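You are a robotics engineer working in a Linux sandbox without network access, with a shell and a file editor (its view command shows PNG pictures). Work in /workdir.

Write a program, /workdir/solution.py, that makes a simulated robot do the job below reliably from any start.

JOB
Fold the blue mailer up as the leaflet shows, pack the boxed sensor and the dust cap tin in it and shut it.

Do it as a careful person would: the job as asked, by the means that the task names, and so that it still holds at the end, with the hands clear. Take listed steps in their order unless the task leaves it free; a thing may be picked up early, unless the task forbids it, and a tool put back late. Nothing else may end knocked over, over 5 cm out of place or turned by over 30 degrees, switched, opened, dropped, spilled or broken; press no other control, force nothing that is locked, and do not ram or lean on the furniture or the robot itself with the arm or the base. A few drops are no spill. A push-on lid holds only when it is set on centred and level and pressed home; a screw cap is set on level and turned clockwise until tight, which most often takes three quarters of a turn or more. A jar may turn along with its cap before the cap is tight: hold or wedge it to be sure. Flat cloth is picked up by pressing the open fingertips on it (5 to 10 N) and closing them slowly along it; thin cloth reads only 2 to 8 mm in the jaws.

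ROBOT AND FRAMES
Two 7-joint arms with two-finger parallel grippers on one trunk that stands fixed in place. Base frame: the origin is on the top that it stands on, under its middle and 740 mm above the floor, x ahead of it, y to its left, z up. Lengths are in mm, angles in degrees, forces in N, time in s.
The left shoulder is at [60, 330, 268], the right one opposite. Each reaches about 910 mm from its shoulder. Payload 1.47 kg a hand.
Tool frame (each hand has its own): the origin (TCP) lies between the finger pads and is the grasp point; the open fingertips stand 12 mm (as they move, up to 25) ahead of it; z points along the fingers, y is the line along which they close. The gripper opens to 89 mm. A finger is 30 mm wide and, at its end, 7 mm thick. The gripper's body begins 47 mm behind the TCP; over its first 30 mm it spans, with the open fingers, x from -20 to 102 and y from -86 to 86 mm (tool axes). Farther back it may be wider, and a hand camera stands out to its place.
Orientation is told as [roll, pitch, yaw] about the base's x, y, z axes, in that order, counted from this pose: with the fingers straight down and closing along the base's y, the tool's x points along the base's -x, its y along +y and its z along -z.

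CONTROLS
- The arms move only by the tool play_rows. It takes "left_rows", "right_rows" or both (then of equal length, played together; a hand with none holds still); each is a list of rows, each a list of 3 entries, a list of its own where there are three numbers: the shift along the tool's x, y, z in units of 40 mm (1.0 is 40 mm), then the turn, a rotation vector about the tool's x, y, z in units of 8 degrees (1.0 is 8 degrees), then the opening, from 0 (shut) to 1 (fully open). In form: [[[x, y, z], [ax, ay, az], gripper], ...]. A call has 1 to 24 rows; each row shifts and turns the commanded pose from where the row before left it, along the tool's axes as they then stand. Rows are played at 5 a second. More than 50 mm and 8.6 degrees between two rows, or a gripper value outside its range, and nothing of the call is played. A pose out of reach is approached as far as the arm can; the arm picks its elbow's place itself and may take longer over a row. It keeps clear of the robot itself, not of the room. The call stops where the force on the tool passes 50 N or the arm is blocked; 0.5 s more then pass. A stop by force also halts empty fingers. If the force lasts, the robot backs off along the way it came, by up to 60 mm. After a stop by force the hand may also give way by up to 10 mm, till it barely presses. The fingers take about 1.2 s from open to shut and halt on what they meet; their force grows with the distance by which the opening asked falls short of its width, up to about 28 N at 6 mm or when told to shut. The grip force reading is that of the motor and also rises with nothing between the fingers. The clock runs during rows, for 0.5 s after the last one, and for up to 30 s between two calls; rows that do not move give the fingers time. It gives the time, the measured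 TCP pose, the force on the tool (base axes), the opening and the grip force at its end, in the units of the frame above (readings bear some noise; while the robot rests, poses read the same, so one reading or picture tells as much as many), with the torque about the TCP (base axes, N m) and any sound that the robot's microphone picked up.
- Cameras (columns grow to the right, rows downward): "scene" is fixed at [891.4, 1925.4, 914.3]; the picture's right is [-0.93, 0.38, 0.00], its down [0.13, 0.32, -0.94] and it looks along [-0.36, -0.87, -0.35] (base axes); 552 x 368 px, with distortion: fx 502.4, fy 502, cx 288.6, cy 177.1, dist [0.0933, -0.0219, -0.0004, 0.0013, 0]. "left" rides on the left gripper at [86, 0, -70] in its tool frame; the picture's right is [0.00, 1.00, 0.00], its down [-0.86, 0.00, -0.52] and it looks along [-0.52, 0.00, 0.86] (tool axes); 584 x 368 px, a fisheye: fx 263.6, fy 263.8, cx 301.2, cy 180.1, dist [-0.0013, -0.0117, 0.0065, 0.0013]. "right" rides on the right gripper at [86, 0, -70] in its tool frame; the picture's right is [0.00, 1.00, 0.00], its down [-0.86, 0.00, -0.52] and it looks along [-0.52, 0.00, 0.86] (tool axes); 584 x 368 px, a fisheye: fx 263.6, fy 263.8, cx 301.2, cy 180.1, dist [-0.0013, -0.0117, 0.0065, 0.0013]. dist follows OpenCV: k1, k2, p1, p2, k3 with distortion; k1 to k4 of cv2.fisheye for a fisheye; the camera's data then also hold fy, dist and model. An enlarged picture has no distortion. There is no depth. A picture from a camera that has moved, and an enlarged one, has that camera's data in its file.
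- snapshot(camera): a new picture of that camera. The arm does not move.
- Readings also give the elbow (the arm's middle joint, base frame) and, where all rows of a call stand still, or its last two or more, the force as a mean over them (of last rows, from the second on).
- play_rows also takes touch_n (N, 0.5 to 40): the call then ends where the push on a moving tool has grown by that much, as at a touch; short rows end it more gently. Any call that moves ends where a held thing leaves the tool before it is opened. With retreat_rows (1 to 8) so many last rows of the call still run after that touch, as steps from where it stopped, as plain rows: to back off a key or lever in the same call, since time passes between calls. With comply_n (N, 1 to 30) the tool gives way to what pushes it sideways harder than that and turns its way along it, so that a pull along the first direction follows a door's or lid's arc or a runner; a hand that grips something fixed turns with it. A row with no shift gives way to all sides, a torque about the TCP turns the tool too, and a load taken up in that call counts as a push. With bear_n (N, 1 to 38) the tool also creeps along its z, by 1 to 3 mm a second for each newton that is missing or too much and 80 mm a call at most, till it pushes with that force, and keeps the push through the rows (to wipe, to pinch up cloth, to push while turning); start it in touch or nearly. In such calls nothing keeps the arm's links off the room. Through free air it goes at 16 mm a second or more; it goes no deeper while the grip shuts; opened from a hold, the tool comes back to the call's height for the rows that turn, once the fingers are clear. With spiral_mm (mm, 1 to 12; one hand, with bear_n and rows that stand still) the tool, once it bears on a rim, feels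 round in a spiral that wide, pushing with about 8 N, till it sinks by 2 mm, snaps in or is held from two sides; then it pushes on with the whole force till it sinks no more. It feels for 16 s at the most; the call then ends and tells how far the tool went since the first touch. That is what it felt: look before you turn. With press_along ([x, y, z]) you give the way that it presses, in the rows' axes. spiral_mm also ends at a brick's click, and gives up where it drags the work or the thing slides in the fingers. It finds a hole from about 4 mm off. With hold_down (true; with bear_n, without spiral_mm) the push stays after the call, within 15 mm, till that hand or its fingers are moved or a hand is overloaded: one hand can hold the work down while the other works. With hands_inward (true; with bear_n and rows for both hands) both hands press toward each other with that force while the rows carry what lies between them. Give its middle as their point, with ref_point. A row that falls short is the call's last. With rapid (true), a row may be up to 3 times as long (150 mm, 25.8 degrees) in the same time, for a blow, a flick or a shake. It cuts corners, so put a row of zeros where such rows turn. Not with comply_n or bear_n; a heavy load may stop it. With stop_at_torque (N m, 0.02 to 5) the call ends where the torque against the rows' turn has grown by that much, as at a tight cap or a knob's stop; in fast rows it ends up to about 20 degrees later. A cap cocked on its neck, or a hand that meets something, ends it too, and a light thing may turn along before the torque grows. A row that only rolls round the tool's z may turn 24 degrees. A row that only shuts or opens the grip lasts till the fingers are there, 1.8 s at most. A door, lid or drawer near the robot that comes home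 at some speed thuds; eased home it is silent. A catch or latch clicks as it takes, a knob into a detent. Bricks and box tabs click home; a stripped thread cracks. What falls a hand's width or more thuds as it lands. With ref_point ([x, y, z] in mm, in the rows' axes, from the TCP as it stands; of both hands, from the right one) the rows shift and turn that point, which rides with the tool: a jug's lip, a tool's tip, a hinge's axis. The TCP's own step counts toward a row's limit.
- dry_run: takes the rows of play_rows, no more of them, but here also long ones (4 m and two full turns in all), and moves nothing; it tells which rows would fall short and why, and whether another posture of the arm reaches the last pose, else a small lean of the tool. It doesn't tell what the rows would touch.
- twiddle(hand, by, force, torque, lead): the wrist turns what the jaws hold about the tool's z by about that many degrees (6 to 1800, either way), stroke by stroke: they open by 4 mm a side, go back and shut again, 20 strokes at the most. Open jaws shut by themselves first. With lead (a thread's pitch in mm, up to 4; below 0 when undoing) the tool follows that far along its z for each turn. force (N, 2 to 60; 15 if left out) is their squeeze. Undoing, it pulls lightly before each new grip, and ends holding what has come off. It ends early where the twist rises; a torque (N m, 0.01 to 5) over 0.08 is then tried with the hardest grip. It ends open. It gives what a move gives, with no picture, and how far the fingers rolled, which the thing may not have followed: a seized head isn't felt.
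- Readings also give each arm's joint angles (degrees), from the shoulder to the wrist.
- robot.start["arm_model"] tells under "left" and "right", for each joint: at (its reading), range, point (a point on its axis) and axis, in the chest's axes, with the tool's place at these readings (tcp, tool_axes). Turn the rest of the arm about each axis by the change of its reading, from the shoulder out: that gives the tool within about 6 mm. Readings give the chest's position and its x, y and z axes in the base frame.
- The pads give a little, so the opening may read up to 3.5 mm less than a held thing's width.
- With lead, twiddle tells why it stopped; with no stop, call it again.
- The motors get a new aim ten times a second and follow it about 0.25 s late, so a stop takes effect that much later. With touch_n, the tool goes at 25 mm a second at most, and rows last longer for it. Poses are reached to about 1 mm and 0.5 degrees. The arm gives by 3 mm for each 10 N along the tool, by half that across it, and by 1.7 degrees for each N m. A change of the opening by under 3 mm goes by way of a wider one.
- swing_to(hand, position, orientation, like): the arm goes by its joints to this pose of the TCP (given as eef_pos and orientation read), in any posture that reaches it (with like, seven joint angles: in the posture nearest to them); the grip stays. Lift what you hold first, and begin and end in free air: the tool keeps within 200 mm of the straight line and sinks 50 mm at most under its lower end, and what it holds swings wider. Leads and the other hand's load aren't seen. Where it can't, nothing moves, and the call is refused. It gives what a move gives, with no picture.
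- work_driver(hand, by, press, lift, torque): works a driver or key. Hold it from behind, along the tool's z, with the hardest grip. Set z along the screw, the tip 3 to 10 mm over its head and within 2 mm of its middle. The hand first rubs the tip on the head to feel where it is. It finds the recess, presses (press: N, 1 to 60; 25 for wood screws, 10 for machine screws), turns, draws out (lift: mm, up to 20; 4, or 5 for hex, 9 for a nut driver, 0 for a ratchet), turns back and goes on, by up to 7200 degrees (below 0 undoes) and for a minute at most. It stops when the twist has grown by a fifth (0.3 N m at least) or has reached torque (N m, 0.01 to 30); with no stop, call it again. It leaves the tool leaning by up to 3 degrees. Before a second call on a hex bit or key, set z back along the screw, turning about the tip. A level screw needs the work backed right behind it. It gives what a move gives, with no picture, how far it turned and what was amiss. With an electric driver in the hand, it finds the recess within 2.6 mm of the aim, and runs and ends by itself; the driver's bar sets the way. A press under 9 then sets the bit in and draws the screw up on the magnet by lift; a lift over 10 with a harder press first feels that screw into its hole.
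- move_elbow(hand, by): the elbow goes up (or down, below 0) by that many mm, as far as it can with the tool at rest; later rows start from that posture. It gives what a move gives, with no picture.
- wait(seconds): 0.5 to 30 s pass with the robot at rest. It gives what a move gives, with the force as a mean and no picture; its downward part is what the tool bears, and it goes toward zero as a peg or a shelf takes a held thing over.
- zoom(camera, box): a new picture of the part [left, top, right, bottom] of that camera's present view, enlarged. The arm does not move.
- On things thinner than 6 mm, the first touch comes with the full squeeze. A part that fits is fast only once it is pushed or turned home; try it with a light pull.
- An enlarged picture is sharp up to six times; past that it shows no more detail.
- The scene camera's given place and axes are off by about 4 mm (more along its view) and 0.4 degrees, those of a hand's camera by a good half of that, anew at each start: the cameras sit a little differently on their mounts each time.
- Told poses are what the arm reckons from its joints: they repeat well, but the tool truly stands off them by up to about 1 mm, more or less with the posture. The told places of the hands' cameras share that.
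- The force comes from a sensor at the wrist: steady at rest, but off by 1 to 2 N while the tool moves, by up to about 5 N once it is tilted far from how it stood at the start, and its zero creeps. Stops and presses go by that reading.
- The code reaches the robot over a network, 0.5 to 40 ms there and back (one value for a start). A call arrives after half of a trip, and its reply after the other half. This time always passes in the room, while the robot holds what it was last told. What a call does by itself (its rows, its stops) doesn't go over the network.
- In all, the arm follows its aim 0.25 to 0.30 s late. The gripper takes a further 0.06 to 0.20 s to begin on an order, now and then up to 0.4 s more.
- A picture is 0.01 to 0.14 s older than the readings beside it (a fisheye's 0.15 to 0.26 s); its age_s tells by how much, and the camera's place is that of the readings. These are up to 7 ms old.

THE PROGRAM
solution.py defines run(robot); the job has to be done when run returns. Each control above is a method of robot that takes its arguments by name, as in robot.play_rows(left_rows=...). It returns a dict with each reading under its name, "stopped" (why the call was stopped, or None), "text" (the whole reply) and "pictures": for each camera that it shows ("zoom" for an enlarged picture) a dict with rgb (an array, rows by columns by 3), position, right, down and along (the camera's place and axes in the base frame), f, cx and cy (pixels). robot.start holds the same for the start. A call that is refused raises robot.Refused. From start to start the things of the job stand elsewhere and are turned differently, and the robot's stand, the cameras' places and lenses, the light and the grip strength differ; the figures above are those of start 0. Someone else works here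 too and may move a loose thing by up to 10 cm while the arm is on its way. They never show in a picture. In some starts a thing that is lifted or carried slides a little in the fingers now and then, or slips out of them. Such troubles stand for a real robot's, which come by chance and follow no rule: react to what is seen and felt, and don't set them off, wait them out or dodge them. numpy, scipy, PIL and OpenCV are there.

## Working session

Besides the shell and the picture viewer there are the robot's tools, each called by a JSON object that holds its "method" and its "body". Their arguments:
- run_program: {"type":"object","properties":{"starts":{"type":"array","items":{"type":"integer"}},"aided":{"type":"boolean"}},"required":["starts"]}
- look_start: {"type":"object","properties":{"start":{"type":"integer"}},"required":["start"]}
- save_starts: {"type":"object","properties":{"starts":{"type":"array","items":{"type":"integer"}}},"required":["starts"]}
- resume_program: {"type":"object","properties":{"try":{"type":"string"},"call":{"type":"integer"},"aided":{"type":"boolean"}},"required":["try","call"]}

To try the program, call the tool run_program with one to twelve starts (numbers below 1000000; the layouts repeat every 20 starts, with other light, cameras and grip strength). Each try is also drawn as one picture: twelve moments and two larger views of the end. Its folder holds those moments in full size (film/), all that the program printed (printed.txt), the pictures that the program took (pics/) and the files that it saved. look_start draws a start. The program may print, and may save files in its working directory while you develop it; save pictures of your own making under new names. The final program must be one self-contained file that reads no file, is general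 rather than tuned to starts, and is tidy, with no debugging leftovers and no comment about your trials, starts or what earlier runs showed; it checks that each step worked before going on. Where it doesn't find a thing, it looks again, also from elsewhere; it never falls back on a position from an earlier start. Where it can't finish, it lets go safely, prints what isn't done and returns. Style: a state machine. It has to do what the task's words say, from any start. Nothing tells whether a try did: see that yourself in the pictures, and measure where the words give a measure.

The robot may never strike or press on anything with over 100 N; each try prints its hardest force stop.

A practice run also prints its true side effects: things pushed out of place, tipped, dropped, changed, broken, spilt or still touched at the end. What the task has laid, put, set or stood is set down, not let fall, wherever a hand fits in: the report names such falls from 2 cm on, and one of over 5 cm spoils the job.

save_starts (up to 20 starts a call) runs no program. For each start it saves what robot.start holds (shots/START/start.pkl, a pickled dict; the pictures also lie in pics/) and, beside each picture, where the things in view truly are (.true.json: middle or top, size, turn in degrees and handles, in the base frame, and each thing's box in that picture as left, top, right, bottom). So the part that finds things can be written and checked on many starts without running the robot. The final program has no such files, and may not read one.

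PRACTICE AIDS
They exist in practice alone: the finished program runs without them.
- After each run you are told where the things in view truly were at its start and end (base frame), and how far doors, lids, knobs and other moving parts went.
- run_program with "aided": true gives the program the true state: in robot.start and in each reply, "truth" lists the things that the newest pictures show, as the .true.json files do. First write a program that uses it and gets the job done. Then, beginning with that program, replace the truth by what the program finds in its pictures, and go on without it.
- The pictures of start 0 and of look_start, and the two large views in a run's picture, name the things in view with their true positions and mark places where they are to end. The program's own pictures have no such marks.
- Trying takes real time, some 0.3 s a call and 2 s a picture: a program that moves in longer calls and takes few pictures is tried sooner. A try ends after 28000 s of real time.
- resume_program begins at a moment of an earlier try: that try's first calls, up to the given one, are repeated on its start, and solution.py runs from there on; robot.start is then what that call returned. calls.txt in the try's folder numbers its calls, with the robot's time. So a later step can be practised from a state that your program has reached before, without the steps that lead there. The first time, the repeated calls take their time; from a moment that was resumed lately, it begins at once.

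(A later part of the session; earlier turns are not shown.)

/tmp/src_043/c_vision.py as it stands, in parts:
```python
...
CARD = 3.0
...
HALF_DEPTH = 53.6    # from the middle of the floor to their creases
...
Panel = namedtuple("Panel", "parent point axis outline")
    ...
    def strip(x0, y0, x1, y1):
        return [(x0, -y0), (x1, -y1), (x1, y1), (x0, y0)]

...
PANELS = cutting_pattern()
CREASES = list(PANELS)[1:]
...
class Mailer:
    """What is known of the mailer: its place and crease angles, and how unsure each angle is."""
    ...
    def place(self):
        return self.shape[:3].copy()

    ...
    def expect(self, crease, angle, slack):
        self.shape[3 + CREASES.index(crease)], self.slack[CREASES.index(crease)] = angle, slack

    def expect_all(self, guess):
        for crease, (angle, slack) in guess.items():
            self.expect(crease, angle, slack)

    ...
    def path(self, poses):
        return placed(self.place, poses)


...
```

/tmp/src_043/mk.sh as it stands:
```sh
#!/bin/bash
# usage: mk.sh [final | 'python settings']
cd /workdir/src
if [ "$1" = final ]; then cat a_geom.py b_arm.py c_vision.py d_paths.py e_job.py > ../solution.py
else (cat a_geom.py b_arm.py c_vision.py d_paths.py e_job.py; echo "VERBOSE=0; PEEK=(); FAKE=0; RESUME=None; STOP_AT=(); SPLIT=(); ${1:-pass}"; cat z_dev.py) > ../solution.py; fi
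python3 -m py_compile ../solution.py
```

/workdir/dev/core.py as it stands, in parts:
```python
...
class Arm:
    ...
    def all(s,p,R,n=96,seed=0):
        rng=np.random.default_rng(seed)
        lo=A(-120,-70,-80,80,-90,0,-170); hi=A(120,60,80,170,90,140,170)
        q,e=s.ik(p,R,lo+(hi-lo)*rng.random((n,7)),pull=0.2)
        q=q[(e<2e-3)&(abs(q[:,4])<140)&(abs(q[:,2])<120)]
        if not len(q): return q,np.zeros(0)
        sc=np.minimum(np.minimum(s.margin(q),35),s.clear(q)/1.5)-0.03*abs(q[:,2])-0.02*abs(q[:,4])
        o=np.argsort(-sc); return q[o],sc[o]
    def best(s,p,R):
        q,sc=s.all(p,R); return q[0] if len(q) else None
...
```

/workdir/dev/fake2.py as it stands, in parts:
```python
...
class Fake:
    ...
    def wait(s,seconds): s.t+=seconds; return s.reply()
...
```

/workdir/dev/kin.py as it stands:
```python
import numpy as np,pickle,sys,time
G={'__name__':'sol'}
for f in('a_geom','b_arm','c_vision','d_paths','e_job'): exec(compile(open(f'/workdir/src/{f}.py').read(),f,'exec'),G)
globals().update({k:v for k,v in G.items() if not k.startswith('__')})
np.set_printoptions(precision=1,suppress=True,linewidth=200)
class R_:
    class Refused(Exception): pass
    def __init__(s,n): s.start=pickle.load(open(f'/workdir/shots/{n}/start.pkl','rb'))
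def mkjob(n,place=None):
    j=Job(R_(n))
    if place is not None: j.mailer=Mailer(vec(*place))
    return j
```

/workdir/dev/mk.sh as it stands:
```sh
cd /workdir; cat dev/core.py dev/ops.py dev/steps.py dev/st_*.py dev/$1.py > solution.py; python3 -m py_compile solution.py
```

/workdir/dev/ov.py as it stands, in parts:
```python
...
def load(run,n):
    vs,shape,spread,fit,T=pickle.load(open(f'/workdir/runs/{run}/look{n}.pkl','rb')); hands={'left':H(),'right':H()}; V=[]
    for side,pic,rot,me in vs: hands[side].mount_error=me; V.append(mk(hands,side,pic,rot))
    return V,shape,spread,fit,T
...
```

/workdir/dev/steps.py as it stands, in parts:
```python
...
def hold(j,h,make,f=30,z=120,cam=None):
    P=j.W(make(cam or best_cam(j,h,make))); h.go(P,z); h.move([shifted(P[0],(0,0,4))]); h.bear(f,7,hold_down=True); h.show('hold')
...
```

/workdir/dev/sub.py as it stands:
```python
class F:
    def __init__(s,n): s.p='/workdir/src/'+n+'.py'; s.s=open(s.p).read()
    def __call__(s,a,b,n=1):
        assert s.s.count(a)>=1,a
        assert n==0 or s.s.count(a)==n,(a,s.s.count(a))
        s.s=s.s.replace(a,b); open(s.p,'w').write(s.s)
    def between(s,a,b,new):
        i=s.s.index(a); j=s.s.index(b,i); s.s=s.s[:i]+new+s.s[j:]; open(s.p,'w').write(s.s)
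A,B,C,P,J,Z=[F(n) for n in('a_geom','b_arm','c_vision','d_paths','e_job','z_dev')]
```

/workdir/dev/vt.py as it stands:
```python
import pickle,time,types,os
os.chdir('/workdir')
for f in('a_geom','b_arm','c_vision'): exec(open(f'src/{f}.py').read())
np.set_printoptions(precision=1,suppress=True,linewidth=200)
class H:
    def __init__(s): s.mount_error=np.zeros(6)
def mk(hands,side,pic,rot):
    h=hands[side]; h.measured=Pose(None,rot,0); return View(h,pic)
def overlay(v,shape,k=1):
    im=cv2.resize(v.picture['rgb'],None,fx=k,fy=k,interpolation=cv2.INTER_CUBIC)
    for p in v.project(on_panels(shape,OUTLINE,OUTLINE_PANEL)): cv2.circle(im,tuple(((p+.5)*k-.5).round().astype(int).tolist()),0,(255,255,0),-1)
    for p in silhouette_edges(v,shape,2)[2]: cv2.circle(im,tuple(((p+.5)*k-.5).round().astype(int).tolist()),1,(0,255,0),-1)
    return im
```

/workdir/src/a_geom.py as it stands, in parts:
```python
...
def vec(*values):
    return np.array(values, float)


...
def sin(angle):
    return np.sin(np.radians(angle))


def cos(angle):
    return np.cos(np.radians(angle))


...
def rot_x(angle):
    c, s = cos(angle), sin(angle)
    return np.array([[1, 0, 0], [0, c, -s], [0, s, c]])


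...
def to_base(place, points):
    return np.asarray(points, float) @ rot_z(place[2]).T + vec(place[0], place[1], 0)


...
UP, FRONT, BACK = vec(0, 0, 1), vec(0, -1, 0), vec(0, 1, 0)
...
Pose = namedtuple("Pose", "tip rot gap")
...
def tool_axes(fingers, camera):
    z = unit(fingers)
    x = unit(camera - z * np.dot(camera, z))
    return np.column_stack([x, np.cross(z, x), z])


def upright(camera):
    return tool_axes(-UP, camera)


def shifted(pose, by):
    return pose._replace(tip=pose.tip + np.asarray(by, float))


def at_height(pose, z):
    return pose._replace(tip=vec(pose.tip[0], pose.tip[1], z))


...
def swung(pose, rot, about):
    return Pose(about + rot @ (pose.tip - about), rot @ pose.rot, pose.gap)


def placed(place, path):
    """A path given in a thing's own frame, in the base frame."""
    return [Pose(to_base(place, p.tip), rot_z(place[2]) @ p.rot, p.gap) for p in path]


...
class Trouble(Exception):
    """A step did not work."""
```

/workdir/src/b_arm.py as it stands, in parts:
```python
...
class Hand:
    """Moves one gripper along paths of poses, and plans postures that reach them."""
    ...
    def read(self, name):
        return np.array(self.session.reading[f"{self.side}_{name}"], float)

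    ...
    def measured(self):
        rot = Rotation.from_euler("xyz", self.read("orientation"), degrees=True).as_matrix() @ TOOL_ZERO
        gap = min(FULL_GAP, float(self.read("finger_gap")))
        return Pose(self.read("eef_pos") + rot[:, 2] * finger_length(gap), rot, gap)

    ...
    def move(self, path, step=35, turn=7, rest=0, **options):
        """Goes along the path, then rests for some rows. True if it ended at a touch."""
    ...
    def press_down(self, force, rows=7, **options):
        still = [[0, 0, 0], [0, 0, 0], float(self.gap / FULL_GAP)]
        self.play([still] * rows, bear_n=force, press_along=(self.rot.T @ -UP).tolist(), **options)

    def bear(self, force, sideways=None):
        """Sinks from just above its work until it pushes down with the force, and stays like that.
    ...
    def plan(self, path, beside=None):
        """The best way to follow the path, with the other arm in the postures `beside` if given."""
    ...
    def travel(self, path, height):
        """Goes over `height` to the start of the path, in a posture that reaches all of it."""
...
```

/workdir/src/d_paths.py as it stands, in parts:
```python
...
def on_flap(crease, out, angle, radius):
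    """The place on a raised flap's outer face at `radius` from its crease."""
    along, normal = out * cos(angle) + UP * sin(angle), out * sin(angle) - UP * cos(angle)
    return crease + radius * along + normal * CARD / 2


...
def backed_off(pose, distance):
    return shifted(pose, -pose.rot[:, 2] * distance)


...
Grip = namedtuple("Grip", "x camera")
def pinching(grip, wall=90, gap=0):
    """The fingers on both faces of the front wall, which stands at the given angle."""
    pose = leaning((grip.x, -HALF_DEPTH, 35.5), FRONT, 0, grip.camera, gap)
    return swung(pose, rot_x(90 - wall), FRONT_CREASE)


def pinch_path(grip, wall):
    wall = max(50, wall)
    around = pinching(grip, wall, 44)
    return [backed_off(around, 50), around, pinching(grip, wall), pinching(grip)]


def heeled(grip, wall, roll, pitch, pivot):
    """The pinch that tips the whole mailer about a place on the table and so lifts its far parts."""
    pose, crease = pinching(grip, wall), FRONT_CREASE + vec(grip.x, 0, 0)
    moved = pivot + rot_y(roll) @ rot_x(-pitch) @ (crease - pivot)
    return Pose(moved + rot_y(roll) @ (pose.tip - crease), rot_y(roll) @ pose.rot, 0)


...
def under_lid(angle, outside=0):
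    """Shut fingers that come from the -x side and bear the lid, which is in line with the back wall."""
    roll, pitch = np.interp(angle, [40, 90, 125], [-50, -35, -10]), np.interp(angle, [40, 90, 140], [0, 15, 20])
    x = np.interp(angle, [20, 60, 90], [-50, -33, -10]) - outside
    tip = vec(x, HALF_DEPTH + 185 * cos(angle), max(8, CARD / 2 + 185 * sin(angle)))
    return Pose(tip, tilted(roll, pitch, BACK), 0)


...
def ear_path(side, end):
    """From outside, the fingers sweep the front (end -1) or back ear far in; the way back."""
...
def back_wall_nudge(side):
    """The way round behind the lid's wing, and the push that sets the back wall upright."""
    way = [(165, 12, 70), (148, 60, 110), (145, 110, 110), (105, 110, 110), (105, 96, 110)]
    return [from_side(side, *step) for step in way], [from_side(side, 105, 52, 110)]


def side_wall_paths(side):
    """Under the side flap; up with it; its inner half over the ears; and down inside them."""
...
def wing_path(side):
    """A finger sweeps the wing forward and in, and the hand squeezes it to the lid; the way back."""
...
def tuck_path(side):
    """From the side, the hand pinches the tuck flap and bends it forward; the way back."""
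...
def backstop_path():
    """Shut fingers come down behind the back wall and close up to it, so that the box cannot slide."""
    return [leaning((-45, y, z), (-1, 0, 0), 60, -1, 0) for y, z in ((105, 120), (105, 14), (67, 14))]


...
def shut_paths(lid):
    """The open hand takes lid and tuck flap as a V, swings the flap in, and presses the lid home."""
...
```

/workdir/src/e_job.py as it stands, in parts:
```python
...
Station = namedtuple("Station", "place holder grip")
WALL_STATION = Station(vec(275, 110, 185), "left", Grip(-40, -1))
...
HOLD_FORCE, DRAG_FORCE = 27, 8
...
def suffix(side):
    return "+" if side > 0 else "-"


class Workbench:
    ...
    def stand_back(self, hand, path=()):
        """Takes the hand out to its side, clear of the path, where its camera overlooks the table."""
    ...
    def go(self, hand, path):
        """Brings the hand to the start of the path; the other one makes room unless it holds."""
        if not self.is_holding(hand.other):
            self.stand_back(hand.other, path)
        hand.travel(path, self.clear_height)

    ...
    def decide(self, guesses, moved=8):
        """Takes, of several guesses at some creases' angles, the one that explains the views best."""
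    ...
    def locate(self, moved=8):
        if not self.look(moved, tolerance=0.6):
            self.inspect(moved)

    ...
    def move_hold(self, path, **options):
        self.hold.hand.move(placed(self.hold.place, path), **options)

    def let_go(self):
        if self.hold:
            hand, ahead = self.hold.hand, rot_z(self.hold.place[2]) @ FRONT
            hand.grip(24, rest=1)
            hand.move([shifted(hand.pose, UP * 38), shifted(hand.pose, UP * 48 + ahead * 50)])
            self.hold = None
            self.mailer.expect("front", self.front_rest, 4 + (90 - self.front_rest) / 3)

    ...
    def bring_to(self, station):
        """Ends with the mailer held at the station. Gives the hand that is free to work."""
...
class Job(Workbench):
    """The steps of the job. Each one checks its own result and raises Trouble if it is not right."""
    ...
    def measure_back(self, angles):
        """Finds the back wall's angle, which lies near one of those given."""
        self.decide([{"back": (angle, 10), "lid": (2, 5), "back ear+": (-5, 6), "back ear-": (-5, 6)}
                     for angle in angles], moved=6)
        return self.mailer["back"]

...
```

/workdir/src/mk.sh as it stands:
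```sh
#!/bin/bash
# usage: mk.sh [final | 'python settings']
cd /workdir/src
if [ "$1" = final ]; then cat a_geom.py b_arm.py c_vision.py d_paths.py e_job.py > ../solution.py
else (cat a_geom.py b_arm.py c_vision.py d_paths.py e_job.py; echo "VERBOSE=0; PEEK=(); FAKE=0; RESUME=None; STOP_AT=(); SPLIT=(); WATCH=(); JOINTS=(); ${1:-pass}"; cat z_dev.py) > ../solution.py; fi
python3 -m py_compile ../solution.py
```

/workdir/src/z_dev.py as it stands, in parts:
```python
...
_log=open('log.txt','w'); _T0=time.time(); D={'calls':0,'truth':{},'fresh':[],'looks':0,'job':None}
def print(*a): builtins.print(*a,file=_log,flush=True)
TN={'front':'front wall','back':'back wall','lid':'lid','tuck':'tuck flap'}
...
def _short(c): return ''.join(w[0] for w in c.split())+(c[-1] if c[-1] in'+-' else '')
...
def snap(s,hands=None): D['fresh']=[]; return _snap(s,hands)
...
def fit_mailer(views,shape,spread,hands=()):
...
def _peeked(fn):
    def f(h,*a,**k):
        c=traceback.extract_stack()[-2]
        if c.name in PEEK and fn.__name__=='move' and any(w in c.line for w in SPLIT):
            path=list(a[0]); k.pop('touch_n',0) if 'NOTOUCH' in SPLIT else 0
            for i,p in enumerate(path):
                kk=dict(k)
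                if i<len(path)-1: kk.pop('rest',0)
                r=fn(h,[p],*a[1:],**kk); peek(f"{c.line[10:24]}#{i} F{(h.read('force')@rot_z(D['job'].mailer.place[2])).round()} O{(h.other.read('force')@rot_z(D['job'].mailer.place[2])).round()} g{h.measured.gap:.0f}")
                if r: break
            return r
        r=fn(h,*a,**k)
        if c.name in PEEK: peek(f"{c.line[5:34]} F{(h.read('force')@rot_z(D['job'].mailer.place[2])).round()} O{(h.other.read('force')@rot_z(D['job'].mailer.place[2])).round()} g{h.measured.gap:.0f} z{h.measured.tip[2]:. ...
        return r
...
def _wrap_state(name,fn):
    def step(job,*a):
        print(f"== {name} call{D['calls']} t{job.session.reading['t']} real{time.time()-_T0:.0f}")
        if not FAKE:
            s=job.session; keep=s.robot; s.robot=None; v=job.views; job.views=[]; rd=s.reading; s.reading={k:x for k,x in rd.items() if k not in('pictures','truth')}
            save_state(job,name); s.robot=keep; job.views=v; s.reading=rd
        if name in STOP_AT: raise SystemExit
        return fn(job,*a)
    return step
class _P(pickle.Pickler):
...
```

```bash
cd /workdir; cp -r src /tmp/src_065; cat > /tmp/ed.py <<'E'
exec(open('/workdir/dev/sub.py').read())
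C('''# A panel hangs on its parent by a crease through `point` and folds up about `axis`.
''','''# A panel hangs on its parent by a crease through `point` and folds up about `axis`.
# The floor hangs on the table in this sense: the weight of a half raised lid can tip it up.
''')
C('''"floor": Panel(None, None, None, strip(''','''"floor": Panel("table", HALF_DEPTH, "-x", strip(''')
C('CREASES = list(PANELS)[1:]','CREASES = list(PANELS)')
C('frames = {"floor": (rot_z','frames = {"table": (rot_z')
C('return [np.array(part) for part in zip(*frames.values())]','return [np.array(part) for part in zip(*map(frames.get, PANELS))]')
P('''FRONT_CREASE = vec(0, -HALF_DEPTH, CARD / 2)
''','''FRONT_CREASE = vec(0, -HALF_DEPTH, CARD / 2)
BACK_CREASE = vec(0, HALF_DEPTH, CARD / 2)
''')
P('on_flap(vec(0, HALF_DEPTH, CARD / 2), BACK, angle, radius)','on_flap(BACK_CREASE, BACK, angle, radius)')
P.between('def pinch_path','def heeled','''def pinch_path(grip, wall, floor):
    """Takes the front wall as it stands, and sets it upright and the floor flat."""
    wall = max(50, wall)
    around = pinching(grip, wall, 44)
    take = [backed_off(around, 50), around, pinching(grip, wall)]
    return [swung(pose, rot_x(-floor), BACK_CREASE) for pose in take] + [pinching(grip)]


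''')
P('''def back_wall_push():''','''def floor_hold_path(grip):
    """From the front wall to a place on the floor that the half raised back wall leaves free."""
    rot = upright((-1, 0, 0))
    return [Pose(vec(grip.x, -66, 90), rot, 24), Pose(vec(-10, -10, 90), rot, 0), Pose(vec(0, 15, 8), rot, 0)]


def flap_hold_path():
    """Down to a place on the +x side flap that the back wall leaves free all the way."""
    rot = tool_axes(-(sin(15) * vec(cos(60), sin(60), 0) + cos(15) * UP), vec(cos(-120), sin(-120), 0))
    return [Pose(vec(187, 0, z), rot, 0) for z in (60, 9)]


def back_wall_push():''')
P('((105, 120), (105, 14), (67, 14))','((105, 120), (105, 20), (67, 20))')
J('WALL_STATION = Station(vec(275, 110, 185)','WALL_STATION = Station(vec(298, 100, 184)')
J('HOLD_FORCE, DRAG_FORCE = 27, 8','HOLD_FORCE, LIGHT_HOLD_FORCE, DRAG_FORCE = 27, 16, 8')
J.between('    def decide(','    def viewpoints','''    def decide(self, guesses, moved=8):
        """Takes, of several guesses at some creases' angles, the one that explains the views best."""
        views = self.snap()
        for spread in (moved, 30, 70):
            fits = []
            for guess in guesses:
                self.mailer.expect_all(guess)
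                fit = fit_mailer(views, self.mailer.shape, np.r_[spread, spread, spread / 3, self.mailer.slack])
                fits.append((fit.overlap, fit, self.mailer.slack.copy()))
            _, fit, slack = max(fits, key=first)
            if fit.agreement > 0.35:
                self.mailer.shape, self.mailer.slack = fit.shape, slack
                return
        raise Trouble("the mailer is not seen as it should be")

''')
J('''    def pinch(self, hand, grip, places):''','''    def way_to_pinch(self, grip):
        return self.mailer.path(pinch_path(grip, self.mailer["front"], self.mailer["floor"]))

    def pinch(self, hand, grip, places):''')
J('self.mailer.path(pinch_path(grip, self.mailer["front"]))','self.way_to_pinch(grip)',3)
J('''        self.mailer.expect("front", 90, 2)
''','''        self.mailer.expect_all({"front": (90, 2), "floor": (0, 0)})
''')
J('''            self.mailer.expect("front", self.front_rest, 4 + (90 - self.front_rest) / 3)
''','''            self.mailer.expect("front", self.front_rest, 4 + (90 - self.front_rest) / 3)
            if 8 < self.mailer["back"] < 40:
                self.mailer.expect("floor", self.mailer["back"] / 2, self.mailer["back"] / 2)
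''')
J.between('    def measure_back','    def fold_ears','''    def measure_back(self, angles, tipped=()):
        """Finds the back wall's angle. It lies near one of those given, with the floor flat or tipped."""
        pairs = [((0, 0), angle) for angle in angles] + [((angle, 8), angle) for angle in tipped]
        self.decide([{"floor": floor, "back": (angle, 10), "lid": (2, 5), "back ear+": (-5, 6), "back ear-": (-5, 6)}
                     for floor, angle in pairs], moved=6)
        return self.mailer["back"]

    def raise_back(self):
        """A finger levers the back wall up by the lid, and then creases it from behind."""
        if self.retry:
            for hand in self.hands:
                self.stand_back(hand)
            self.measure_back((3, 35, 60, 85), tipped=(14, 28))
        lever = self.bring_to(WALL_STATION)
        holder, low = lever.other, self.mailer["back"] < 52
        behind, push, back = back_wall_push()
        rise = [under_lid(a) for a in range(40, 131, 10)]
        if low:
            self.start_back(lever, holder, rise[:6] + behind)
        else:
            self.let_go()
            self.go(lever, self.mailer.path(behind))
        holder.travel(self.mailer.path(flap_hold_path()), self.clear_height)
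        holder.move(self.mailer.path(flap_hold_path()), rest=2)
        holder.bear(HOLD_FORCE)
        if low:
            if self.measure_back((3, 35)) < 20:
                raise Trouble("the back wall did not come up")
            lever.move(self.mailer.path(rise), step=15, rest=10)
            lever.move(self.mailer.path(rise[:0:-1]))
            if self.measure_back((35, 68)) < 52:
                raise Trouble("the lid slid off the finger")
        if lever.move(self.mailer.path(behind), touch_n=10):
            raise Trouble("the finger does not get behind the back wall")
        lever.move(self.mailer.path(push), step=15)
        lever.press_down(18, rows=10)
        self.session.wait(25 if self.retry else 12)
        lever.move(self.mailer.path(back), step=30)
        lever.move(self.mailer.path([behind[1], shifted(behind[0], (-120, 60, 80))]))
        holder.move([shifted(holder.pose, UP * 20), at_height(holder.pose, 130)])
        self.measure_back((30, 60, 86))
        self.locate()
        if self.mailer["back"] < 76:
            raise Trouble("the back wall does not stay up")

    def start_back(self, lever, holder, later):
        """The holder tips the blank so that a finger gets under the lid, which is lifted part of the way."""
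        grip, angle = self.hold.grip, max(0, self.mailer["back"] - 15)
        entry = [under_lid(angle, 100), under_lid(angle)]
        lift = [under_lid(a) for a in range(10, 71, 10) if a > angle]
        self.go(lever, self.mailer.path(entry + lift[:3] + later))
        tipping = [heeled(grip, 80, 17 * t, 11 * t, vec(60, 271, 0)) for t in (0, 0.3, 0.6, 1)[:1 if angle else 4]]
        self.move_hold(tipping, rest=2)
        if holder.measured.gap < 1.2:
            raise Trouble("the front wall slipped out of the fingers")
        lever.move(self.mailer.path(entry[1:]), rest=1)
        self.move_hold(tipping[::-1])
        holder.grip(24, rest=0)
        self.hold = None
        self.mailer.expect("front", 84, 6)
        holder.move(self.mailer.path(floor_hold_path(grip)), rest=2)
        holder.bear(LIGHT_HOLD_FORCE)
        lever.move(self.mailer.path(lift), step=9, rest=2)
        lever.move(self.mailer.path([under_lid(a) for a in (55, 40, 28)]))
        self.mailer.expect("back", 35, 10)
        holder.move([shifted(holder.pose, UP * 20)])

''')
Z("TN={'front'","TN={'floor':'FLOOR','front'")
Z("job.retry=0;","job.retry=0; job.mailer.shape=job.mailer.shape if len(job.mailer.slack)==len(CREASES) else np.insert(job.mailer.shape,3,0); job.mailer.slack=job.mailer.slack if len(job.mailer.slack)==len(CREASES) else np.insert(job.mailer.slack,0,0);")
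Z("def _short(c): return ''.join","def _short(c): return 'FL' if c=='floor' else ''.join")
E
python3 /tmp/ed.py; src/mk.sh pass; grep -n "shape\[3" src/*.py | head; cat dev/fake2.py | head -80
```

```text
src/c_vision.py:74:    for name, angle in zip(CREASES, shape[3:]):
src/c_vision.py:101:        return self.shape[3 + CREASES.index(crease)]
src/c_vision.py:104:        self.shape[3 + CREASES.index(crease)], self.slack[CREASES.index(crease)] = angle, slack
src/c_vision.py:326:    values[:3], _ = climb(lambda place: overlap(np.r_[place, shape[3:]]), shape[:3], spread[:3], 2)
src/z_dev.py:44:    seen=D.setdefault('seen',{}); cur={c:(a,T[TN[c]]['now'] if TN[c] in fr else seen.get(c,(0,0))[1]) for c,a in zip(CREASES,f.shape[3:])}
# kinematic stand-in for the final-style code, with perception stubs
import sys,builtins,os,pickle,json,glob,time,traceback
import numpy as np
os.makedirs('/tmp/fk',exist_ok=True); os.chdir('/tmp/fk')
G={'__name__':'sol'}
for f in('a_geom','b_arm','c_vision','d_paths','e_job'): exec(compile(open(f'/workdir/src/{f}.py').read(),f,'exec'),G)
globals().update({k:v for k,v in G.items() if not k.startswith('__')})
np.set_printoptions(precision=1,suppress=True,linewidth=200)
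V=int(os.environ.get('V',0))
class Fake:
    class Refused(Exception): pass
    def __init__(s,n):
        s.start=pickle.load(open(f'/workdir/shots/{n}/start.pkl','rb')); s.t=0; s.tr={}
        for f in glob.glob(f'/workdir/shots/{n}/pics/*.true.json'):
            d=json.load(open(f))
            for t in (d['things'] if isinstance(d,dict) else d): s.tr[t['name']]=t
        s.arm={h:Kinematics(s.start,h) for h in('left','right')}
        s.q={h:np.array(s.start[h+'_joint angles'])[None] for h in s.arm}; s.g={h:88.8 for h in s.arm}
        s.p={h:(np.array(s.start[h+'_eef_pos']),Rotation.from_euler('xyz',s.start[h+'_orientation'],degrees=True).as_matrix()@TOOL_ZERO) for h in s.arm}; s.n=0; s.job=None; s.warns=0; s.sw=0
    def stack(s): return [f.name for f in traceback.extract_stack() if f.filename in('e_job','b_arm') and f.name not in('call','play','move','work','run')]
    def gap(s,h):
        g=s.g[h]; st=s.stack()
        if g==0 and ('pinch' in st or 'fold_tuck' in st or s.job and s.job.is_holding(getattr(s.job,h))): return 2.9
        if abs(g-40)<.01 or abs(g-38)<.01: return g+12 if ('pick' in st or 'pack' in st or 'clear_table' in st) else g
        return g
    def reply(s,**k):
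        s.n+=1; r={'t':round(s.t,1),'stopped':None,'text':'heard: click, click',**k}
        for h in s.arm: r.update({h+'_eef_pos':s.p[h][0].tolist(),h+'_orientation':Rotation.from_matrix(s.p[h][1]@TOOL_ZERO).as_euler('xyz',degrees=True).tolist(),h+'_force':s.force(h),h+'_torque':[0,0,0],h+'_finger_gap':s.gap(h),h+'_joint angles':s.q[h][0].tolist(),h+'_grasp_force':0})
        return r
    def force(s,h): return [0,0,max(0,(3-s.pose(h).tip[2])*4) if 'bear' in s.stack() else 0]
    def pose(s,h): p,R=s.p[h]; return Pose(p+R[:,2]*finger_length(s.g[h]),R,s.g[h])
    def play_rows(s,left_rows=None,right_rows=None,**kw):
        W={}
        for h,rows in(('left',left_rows),('right',right_rows)):
            for d,w,g in rows or []:
                assert len(rows)<=24 and np.linalg.norm(d)*40<=50.01 and np.linalg.norm(w)*8<=8.61 and 0<=g<=1,(d,w,g)
                p,R=s.p[h]; s.p[h]=p,R=p+R@np.array(d)*40,R@turn_matrix(np.array(w)*8); s.g[h]=round(g*88.8,4)
                s.q[h],ok=s.arm[h].solve(s.pose(h),s.q[h],12)
                v={'sh':np.linalg.norm(hand_balls(s.pose(h))[:4]-s.arm['left' if h=='right' else 'right'].foot-UP*268,axis=1).min()-197,'ik':0 if ok[0] else -1,'room':s.arm[h].room(s.q[h])[0]+3,'arms':gap_between(s.arm['left'].links(s.q['left'])[0,:-2],LINK_RADII[:-2],s.arm['right'].links(s.q['right'])[0],LINK_RADII)+5,'hands':hands_gap([s.pose('left')],[s.pose('right')])+22}
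                for k in v:
                    if v[k]<min(0,W.get(k,0)): W[k]=round(float(v[k]))
        s.t+=0.5+0.2*len(left_rows or right_rows)
        if W: s.warns+=1; builtins.print('  WARN call',s.n,'t',round(s.t),'left' if left_rows else 'right',W,s.stack()[-4:])
        return s.reply()
    def swing_to(s,hand,position,orientation,like):
        if os.environ.get('NOSWING'): raise s.Refused()
        s.sw+=1
        if V: builtins.print('  swing',hand,np.array(position),s.stack()[-5:-2])
        s.p[hand]=np.array(position),Rotation.from_euler('xyz',orientation,degrees=True).as_matrix()@TOOL_ZERO; s.t+=1+abs(np.array(like)-s.q[hand]).max()/40; s.q[hand]=np.array(like)[None]; return s.reply()
    def wait(s,seconds): s.t+=seconds; return s.reply()
    def snapshot(s,camera): return s.reply(pictures={camera:None})
def stubs(r):
    class V_:
        def __init__(s,hand,p): s.hand=hand
    G['View']=V_
    tp=lambda n:vec(*r.tr[n]['centre'][:2],r.tr[n]['yaw'])
    TableMap.seek_blank=lambda s:(tp('blue mailer'),1)
    TableMap.seek_item=lambda s,item:(r.job.items.get(item.name,tp(item.name) if item.name in r.tr else None),1)
    TableMap.bare=lambda s:(s.cells[...,0]<356)&(s.cells[...,1]>-400)&(s.cells[...,0]>0)
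    def fm(views,shape,spread,hands=()):
        return Fit(shape.copy(),np.zeros(len(shape)),1,shape[3+CREASES.index("lid")])
    def mb(s,angles): s.mailer.expect('back',angles[-1],5); return angles[-1]
    Job.measure_back=mb
    G['fit_mailer']=fm; G['fit_item']=lambda v,i,g,f=0:(g,1)
for n in map(int,sys.argv[1:]):
    r=Fake(n); stubs(r); job=r.job=Job(r); t0=time.process_time(); builtins.print('#### start',n)
    S=G['STATES']
    if not hasattr(Job,'_w'):
        Job._w=1
        def wr(name,fn):
            def f(job,*a):
                t=time.process_time(); res=fn(job,*a)
                if V: builtins.print('==',name,'t',round(job.session.robot.t),'cpu',round(time.process_time()-t,1),job.mailer.place)
                return res
            return f
        for k,(f,a,x) in list(S.items()): S[k]=(wr(k,f),a,x)
    try: work(job,'find the things')
    except Exception: traceback.print_exc()
    builtins.print('t',round(r.t),'calls',r.n,'swings',r.sw,'warns',r.warns,'cpu',round(time.process_time()-t0))
```

```bash
cd /workdir; cat dev/ov.py; sed -i 's/def mb(s,angles):/def mb(s,angles,tipped=()):/' dev/fake2.py
```

```text
# overlay of logged looks: ov.py run n1 n2 ...
import sys; exec(open('/workdir/dev/vt.py').read())
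def load(run,n):
    vs,shape,spread,fit,T=pickle.load(open(f'/workdir/runs/{run}/look{n}.pkl','rb')); hands={'left':H(),'right':H()}; V=[]
    for side,pic,rot,me in vs: hands[side].mount_error=me; V.append(mk(hands,side,pic,rot))
    return V,shape,spread,fit,T
if __name__=='__main__':
    rows=[]
    for n in sys.argv[2:]:
        V,shape,spread,fit,T=load(sys.argv[1],n); rows.append(np.hstack([overlay(v,fit) for v in V[:2]]))
    cv2.imwrite('/tmp/a.png',np.vstack(rows)[...,::-1])
```

```bash
cd /workdir; cat > /tmp/tt.py <<'E'
import sys; sys.argv=['x']; __name__='t'
exec(open('/workdir/dev/ov.py').read())
exec(open('/workdir/src/d_paths.py').read()); exec(open('/workdir/src/e_job.py').read())
import time
rows=[]
for run,n in(('065_start23',10),('065_start21',17),('065_start21',26),('065_start34',12),('065_start34',26),('066_start34',5)):
    V,shape,spread,fit,T=load(run,n)
    j=Job.__new__(Job); j.mailer=Mailer(shape[:3]); j.mailer.shape[4:]=shape[3:]; j.mailer.slack[1:]=spread[3:]; j.snap=lambda:V
    t=time.process_time()
    try: j.measure_back((3,35,60,85),(14,28))
    except Trouble as e: print('T',e)
    m=j.mailer; b=T['blue mailer']
    print(run,n,m.place.round(),'floor',round(m['floor']),'back',round(m['back']),'lid',round(m['lid']),'| true',b['centre'],b['yaw'],b.get('tilt'),T.get('back wall',{}).get('now'),round(time.process_time()-t,1))
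    rows.append(np.hstack([overlay(v,m.shape) for v in V[:2]]))
cv2.imwrite('/tmp/a.png',np.vstack(rows[:3])[...,::-1])
E
python3 /tmp/tt.py; python3 dev/fake2.py 0 1 3 14 2>&1 | tail -20
```

```text
065_start23 10 [270. 112. 182.] floor 29 back 28 lid 1 | true [270.0, 106.0, 28.0] -178.0 29 None 3.7
065_start21 17 [174.  79. 220.] floor 14 back 27 lid -1 | true [174.0, 79.0, 15.0] -140.0 14 None 8.7
065_start21 26 [251.  73. 186.] floor 29 back 29 lid 0 | true [250.0, 67.0, 28.0] -174.0 29 None 4.5
065_start34 12 [255. 148. 185.] floor 21 back 22 lid 0 | true [253.0, 146.0, 22.0] -175.0 21 None 3.8
065_start34 26 [261.  99. 185.] floor 20 back 21 lid -1 | true [260.0, 97.0, 20.0] -175.0 20 None 4.3
066_start34 5 [273. 112. 183.] floor 0 back 87 lid 2 | true [272.0, 112.0, 2.0] -177.0 0 87.5 4.5
b_arm:294: UserWarning: Gimbal lock detected. Setting third angle to zero since it is not possible to uniquely determine all angles.
#### start 0
The mailer is folded, packed and shut.
t 637 calls 442 swings 12 warns 0 cpu 7
#### start 1
The mailer is folded, packed and shut.
t 672 calls 466 swings 16 warns 0 cpu 7
#### start 3
The mailer is folded, packed and shut.
t 648 calls 446 swings 16 warns 0 cpu 6
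#### start 14
The mailer is folded, packed and shut.
t 722 calls 505 swings 17 warns 0 cpu 9
```

{"method": "look_start", "body": {"start": 10}}

```text
t: 0.0
left_eef_pos: [460.7, -42.9, 268.4]
left_orientation: [0.0, 0.0, 0.0]
left_force: [0.0, 0.0, 0.0]
left_torque: [0.0, 0.0, 0.0]
left_finger_gap: 88.7
left_grasp_force: 0.1
left_joint angles: [36.7, 14.0, 7.2, 92.9, -1.8, 73.2, -135.8]
left_elbow: [153.0, 252.0, 540.0]
right_eef_pos: [286.9, -441.5, 233.7]
right_orientation: [-0.1, 0.1, 0.0]
right_force: [0.0, 0.0, 0.0]
right_torque: [0.0, 0.0, 0.0]
right_finger_gap: 88.7
right_grasp_force: 0.1
right_joint angles: [-52.1, -49.1, 20.7, 152.7, 15.9, 75.0, 137.6]
right_elbow: [-42.1, -169.0, 496.8]
chest position: [0.1, -0.0, 268.0]
chest axes: [[1.0, 0.0004, 0.0], [-0.0004, 1.0, 0.0], [0.0, 0.0, 1.0]]
pictures: runs/067_start10/pics/000_scene.png, runs/067_start10/pics/000_right.png, runs/067_start10/pics/000_left.png
```

```bash
cd /workdir; ls shots | tr '\n' ' '; python3 - <<'E'
import json,glob
for n in range(20):
    T={}
    for f in glob.glob(f'/workdir/shots/{n}/pics/*.true.json'):
        d=json.load(open(f))
        for t in (d['things'] if isinstance(d,dict) else d): T[t['name']]=t
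    print(n,[(k,[round(x) for x in t['centre']],t.get('yaw'),t.get('size') if n in(0,10) else '') for k,t in T.items() if 'mailer' not in k and k not in('boxed sensor','dust cap tin')])
E
```

```text
0 1 10 11 12 13 14 15 16 17 18 19 2 3 4 5 6 7 8 9 0 []
1 []
2 []
3 []
4 []
5 []
6 []
7 []
8 []
9 []
10 [('leaflet', [459, -83, 133], -101.0, [420.0, 193.0, 265.0])]
11 []
12 []
13 []
14 []
15 []
16 []
17 []
18 []
19 [('leaflet', [567, -88, 133], -78.0, '')]
```

View /workdir/runs/067_start10/pics/000_scene.png

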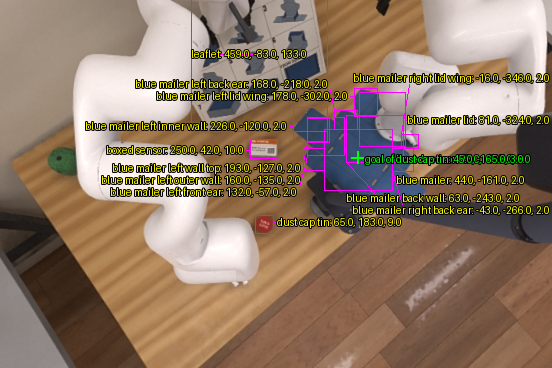

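View /workdir/runs/067_start10/pics/000_right.png

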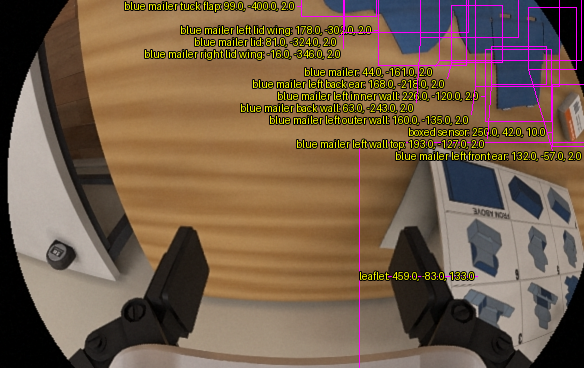

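View /workdir/runs/067_start10/pics/000_left.png

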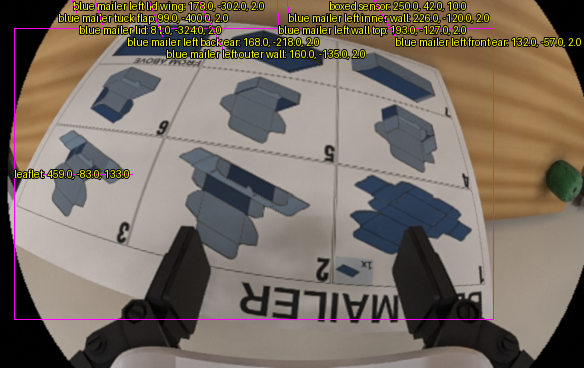

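```bash
cd /workdir; cat dev/ortho_all.py; cat dev/cam.py | head -40
```

```text
import sys,pickle; sys.path.insert(0,'dev')
from cam import *
S=3.4
xs=np.arange(750,-250,-S); ys=np.arange(700,-700,-S)
Y,X=np.meshgrid(ys,xs); P=np.dstack([X,Y,0*X])
tiles=[]
for i in range(20):
    st=pickle.load(open(f'shots/{i}/start.pkl','rb')); im=np.zeros(P.shape,'u1')
    for n in ('scene','left','right'):
        c=st['pictures'][n]; a,ok=sample(c,P)
        if n!='scene': ok&=project(c,P)[1]<215
        im[ok]=a[ok]
    for x in range(-200,800,100):
        r=int((750-x)/S); im[r,::3]=(255,255,255) if x in(0,400) else (0,0,0)
    for y in range(-600,700,200):
        r=int((700-y)/S); im[::3,r]=(255,255,255) if y==0 else (0,0,0)
    cv2.putText(im,str(i),(5,22),0,0.8,(0,255,0),2); tiles.append(im)
cv2.imwrite('pics/v.png',np.vstack([np.hstack(tiles[r*4:r*4+4]) for r in range(5)])[...,::-1])
import numpy as np, cv2
def project(c,P):
    d=P-c['position']; x=d@c['right']; y=d@c['down']; z=d@c['along']
    fy=c.get('fy',c['f']); k=c.get('dist')
    if c.get('model')=='fisheye':
        r=np.hypot(x,y)+1e-9; t=np.arctan2(r,z); t2=t*t
        s=t*(1+t2*(k[0]+t2*(k[1]+t2*(k[2]+t2*k[3]))))/r
        u,v=x*s,y*s; ok=t<1.08
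    else:
        ok=z>1; z=np.where(ok,z,1); u,v=x/z,y/z
        if k is not None and len(k)==5:
            r2=u*u+v*v; ok&=r2<1.2; s=1+r2*(k[0]+r2*(k[1]+r2*k[4]))
            u,v=u*s+2*k[2]*u*v+k[3]*(r2+2*u*u),v*s+k[2]*(r2+2*v*v)+2*k[3]*u*v
    u=c['f']*u+c['cx']; v=fy*v+c['cy']; h,w=c['rgb'].shape[:2]
    return u,v,ok&(u>=0)&(v>=0)&(u<=w-1)&(v<=h-1)
def sample(c,P):
    u,v,ok=project(c,P)
    return cv2.remap(c['rgb'],u.astype('f'),v.astype('f'),cv2.INTER_LINEAR),ok
```

```bash
cd /workdir; python3 dev/ortho_all.py
```

```text
(no output)
```

View /workdir/pics/v.png

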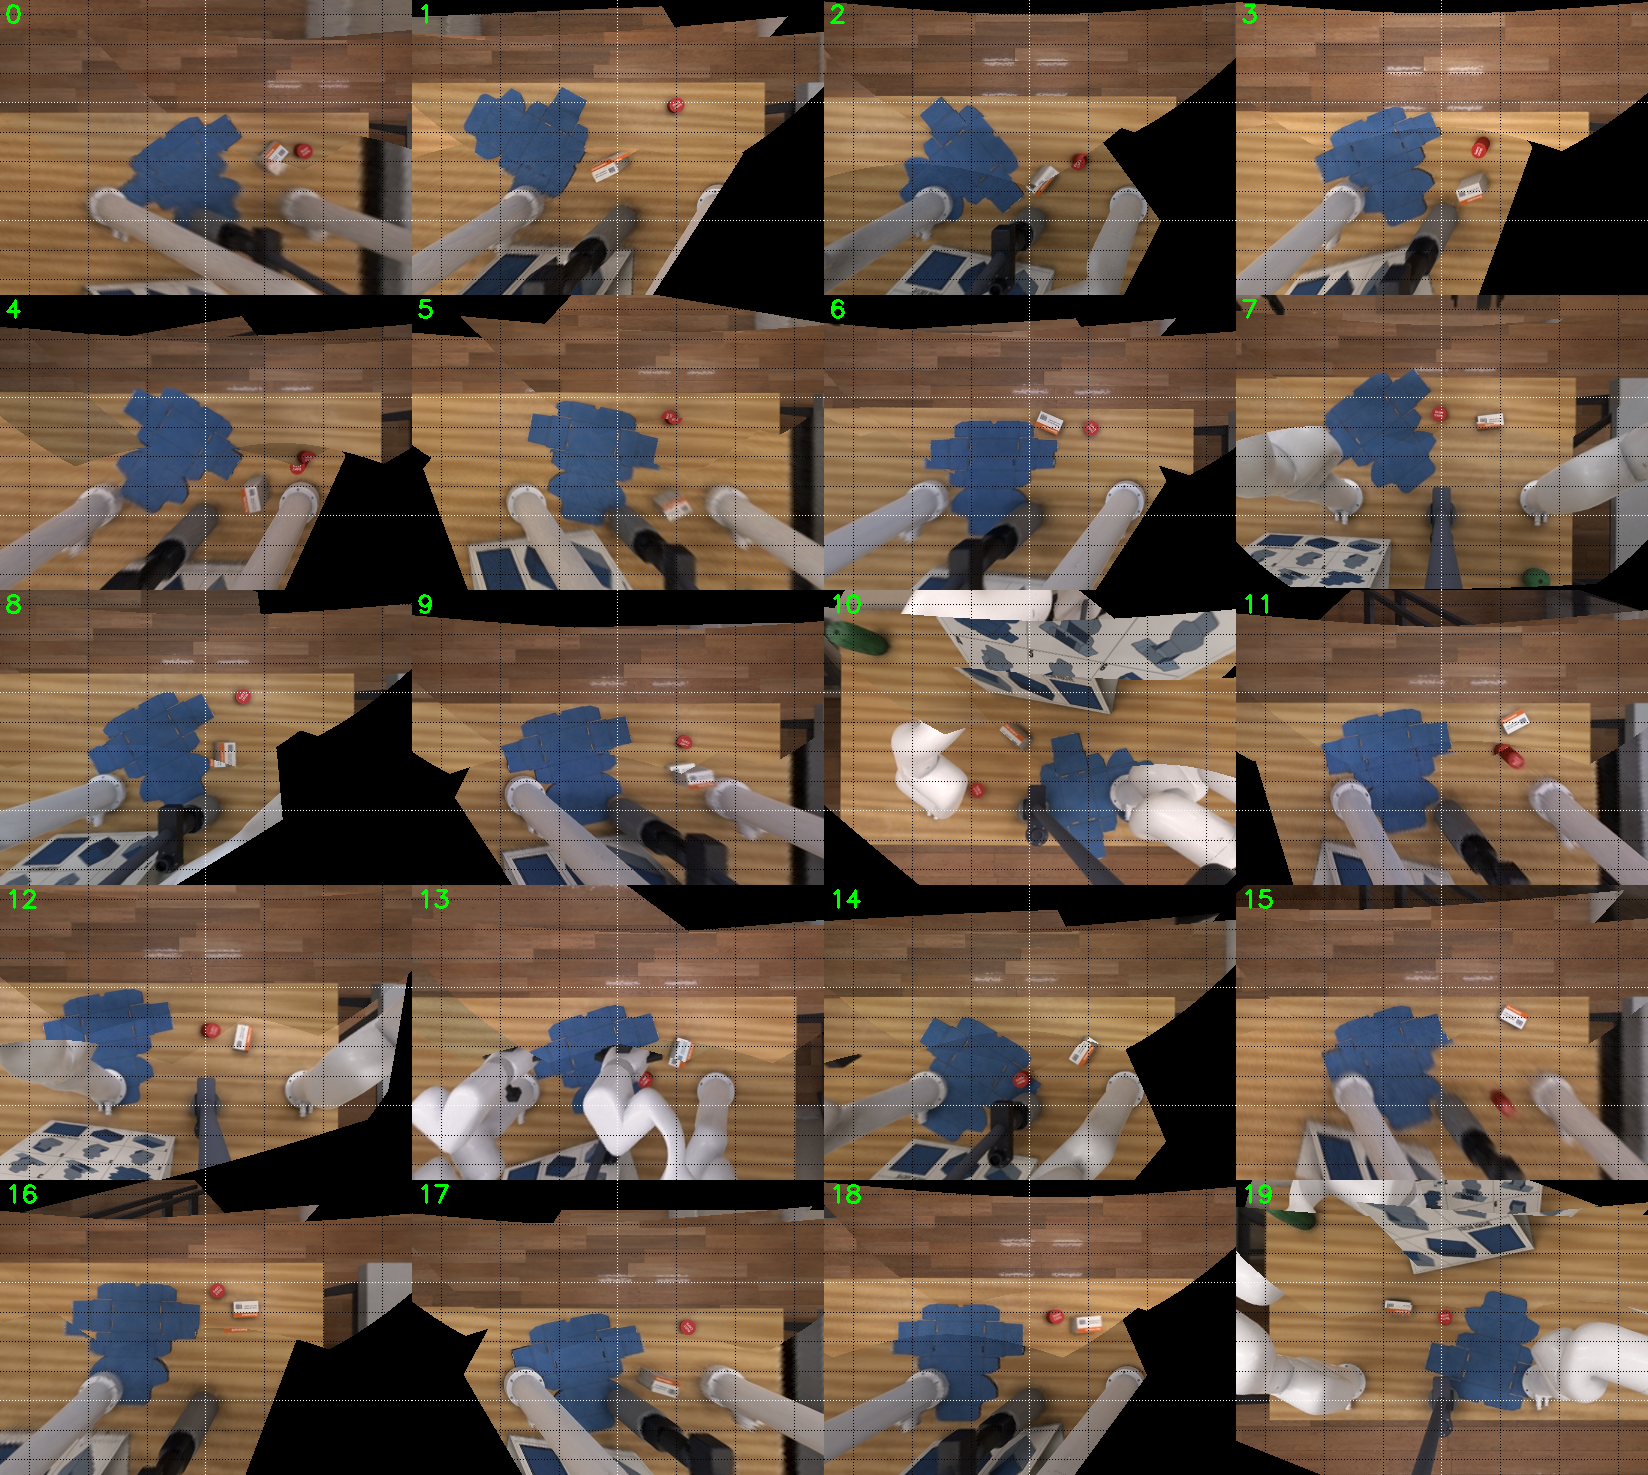

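```bash
cd /workdir; cat > dev/st10b.py <<'E'
import os; os.environ['OMP_NUM_THREADS']=os.environ['OPENBLAS_NUM_THREADS']='1'
exec(open('/workdir/dev/kin.py').read())
LEAF={10:vec(459,-83,-11),19:vec(567,-88,12)}
_lr=leaflet_room
def leaflet_room(place,points):
    wall=to_base(place,[(96.5,210,0),(96.5,-210,0)])[:,0].max()
    return np.minimum(_lr(place,points),wall-points[...,0])
G['leaflet_room']=leaflet_room
def mir(path,m): return path if m>0 else [Pose(p.tip*vec(-1,1,1),np.diag([-1,1,1.])@p.rot@np.diag([1,-1,1.]),p.gap) for p in path]
BOX={'front':90,'back':90,**{c+k:90 for c in('outer','top','inner','front ear','back ear') for k in'+-'}}
def outline(states):
    pts=[]
    for st in states:
        m=Mailer(vec(0,0,0))
        for c,a in st.items(): m.expect(c,a,0)
        pts.append(m.outline()[::2])
    return np.vstack(pts)
def fits(j,place,O):
    p=to_base(place,O)
    if leaflet_room(j.left.leaflet,p).min()<12 or p[:,0].min()<-120 or p[:,1].max()>600: return False
    hi=p[p[:,2]>6]
    return all(np.hypot(*(hi[:,:2]-c).T).min()>r for c,r in(((60,330),72),((60,-330),72),((0,0),58)))
def sc(hand,place,path,cut=0):
    p=placed(vec(*place),path); r=min(map(hand.hand_room,p))
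    if r<cut: return r
    w=np.array([q.tip-q.rot[:,2]*272 for q in p]); d=np.linalg.norm(w-hand.arm.foot-UP*268,axis=1)
    if d.min()<195 or d.max()>720: return -50
    return hand.plan(p).score
if __name__=='__main__':
  for n in (10,19):
    j=mkjob(n)
    for h in j.hands: h.leaflet=LEAF[n]
    grid=list(product(range(130,401,30),range(-280,401,40),range(0,360,15)))
    behind,push,back=back_wall_push()
    lever=[at_height(under_lid(0,100),130),under_lid(0,100),under_lid(0)]+[under_lid(a) for a in range(10,131,20)]+behind+push
    O=outline([{'front':90,'back':a} for a in(0,15,45,90,145)])
    g=[p for p in grid if fits(j,p,O)]; print(n,'wall places',len(g),flush=True)
    for hand,m in product(j.hands,(1,-1)):
        res=[(sc(hand,p,mir(lever,m)),p) for p in g]; res=[r for r in res if r[0]>0]; out=[]
        print(n,'lever',hand.side,m,len(res),sorted({p[2] for s,p in res}),flush=True)
        for s,p in res:
            best=(-99,)
            for gx,cam in product((-45,50),(-1,1)):
                gr=Grip(gx,cam); rot=pinching(gr).rot
                path=[pinching(gr),heeled(gr,80,17,11,vec(60,271,0)),Pose(vec(0,15,8),rot,0)]
                best=max(best,(sc(hand.other,p,mir(path,m)),gr))
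            fb=(-99,)
            if best[0]>0:
                for az,c in product((60,-60),(-120,-90,90)):
                    rot=tool_axes(-(sin(15)*vec(cos(az),sin(az),0)+cos(15)*UP),vec(cos(c),sin(c),0))
                    fb=max(fb,(sc(hand.other,p,mir([Pose(vec(187,0,9),rot,0)],m)),az,c))
            out.append((round(min(s,best[0],fb[0])),p,round(s),round(best[0]),tuple(best[1]),round(fb[0]),fb[1:]))
        out.sort(reverse=True)
        for o in out[:8]: print('    ',o,flush=True)
    for s in(-1,1):
        w=[p for e in(1,-1) for part in ear_path(s,e) for p in part[::2]]+sum(side_wall_paths(s),[])[::2]+(back_wall_nudge(s)[0])
        st={'front':90,'back':90}
        if s==1: st.update({'outer-':90,'top-':90,'inner-':90,'front ear-':90,'back ear-':90})
        O=outline([st,{**st,'outer'+suffix(s):20}]); g=[p for p in grid if fits(j,p,O)]
        for hand in j.hands:
            out=[]
            for p in g:
                a=sc(hand.other,p,[pinching(Grip(-55*s,-s))])
                if a>0: a=min(a,sc(hand,p,w))
                if a>0: out.append((round(a),p))
            print(n,'side',s,'worker',hand.side,len(out),sorted(out,reverse=True)[:12],flush=True)
    O=outline([BOX]); g=[p for p in grid if fits(j,p,O)]
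    for s in(-1,1):
        w=sum(wing_path(s),[])[::2]
        for hand in j.hands:
            out=[]
            for p in g:
                a=sc(hand.other,p,[pinching(Grip(0,-s))])
                if a>0: a=min(a,sc(hand,p,w))
                if a>0: out.append((round(a),p,round(sc(hand,p,sum(tuck_path(s),[])[::2])),round(sc(hand,p,mir(backstop_path(),-s))),round(sc(hand.other,p,sum(shut_paths(0),[])[::2]))))
            print(n,'lid',s,'worker',hand.side,len(out),sorted(out,key=lambda o:-min(o[0],*o[2:]))[:8],flush=True)
E
nohup nice -n 10 python3 dev/st10b.py > /tmp/st10b.txt 2>&1 &
cd /workdir; cat >> src/z_dev.py <<'E'
_sb=Hand.move
def _inject(h,path,*a,**k):
    c=traceback.extract_stack()[-2]; j=D['job']
    if INJECT and not D.get('inj') and c.name in('start_back','raise_back'):
        how=INJECT.get(tuple(np.round(j.session.robot.start['left_eef_pos'][:2]).astype(int)//1000*0)+(D.get('layout'),))
        if how and how[0] in c.line:
            D['inj']=1; path=list(path); _sb(h,path[:how[1]],*a,**k); print('    INJECTED',how); raise Trouble('injected')
    return _sb(h,path,*a,**k)
E
python3 - <<'E'
s=open('/workdir/src/z_dev.py').read()
i=s.index('_sb=Hand.move'); s=s[:i]
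s=s.replace("""        c=traceback.extract_stack()[-2]
        if c.name in PEEK and fn.__name__""","""        c=traceback.extract_stack()[-2]
        how=INJECT.get(D.get('layout'))
        if how and not D.get('inj') and fn.__name__=='move' and how[0] in c.line:
            D['inj']=1; fn(h,list(a[0])[:how[1]],*a[1:],**k); print('    INJECTED',how); raise Trouble('injected')
        if c.name in PEEK and fn.__name__""")
s=s.replace("""        if name in STOP_AT: raise SystemExit
""","""        if name in STOP_AT: raise SystemExit
        if name=='make room': D.setdefault('layout',int(np.argmin(np.linalg.norm(np.array(LAYOUTS)-job.mailer.place,axis=1))))
""")
s=s.replace("def print(*a)","LAYOUTS=[(199,81,126),(243,254,331),(223,203,41),(244,224,113),(285,76,58),(261,89,79),(211,130,90),(326,239,129),(257,184,118),(229,176,104),(44,-161,193),(221,192,100),(272,335,100),(205,85,107),(147,163,59),(201,207,108),(284,242,88),(172,144,102),(216,234,89),(97,-155,256)]\ndef print(*a)")
open('/workdir/src/z_dev.py','w').write(s)
s=open('/workdir/src/mk.sh').read().replace('JOINTS=();','JOINTS=(); INJECT={};'); open('/workdir/src/mk.sh','w').write(s)
E
src/mk.sh 'INJECT={6:("path(lift)",5),9:("path(lift)",2),11:("path(rise)",5),13:("path(push)",3)}'
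```

```text
(no output)
```

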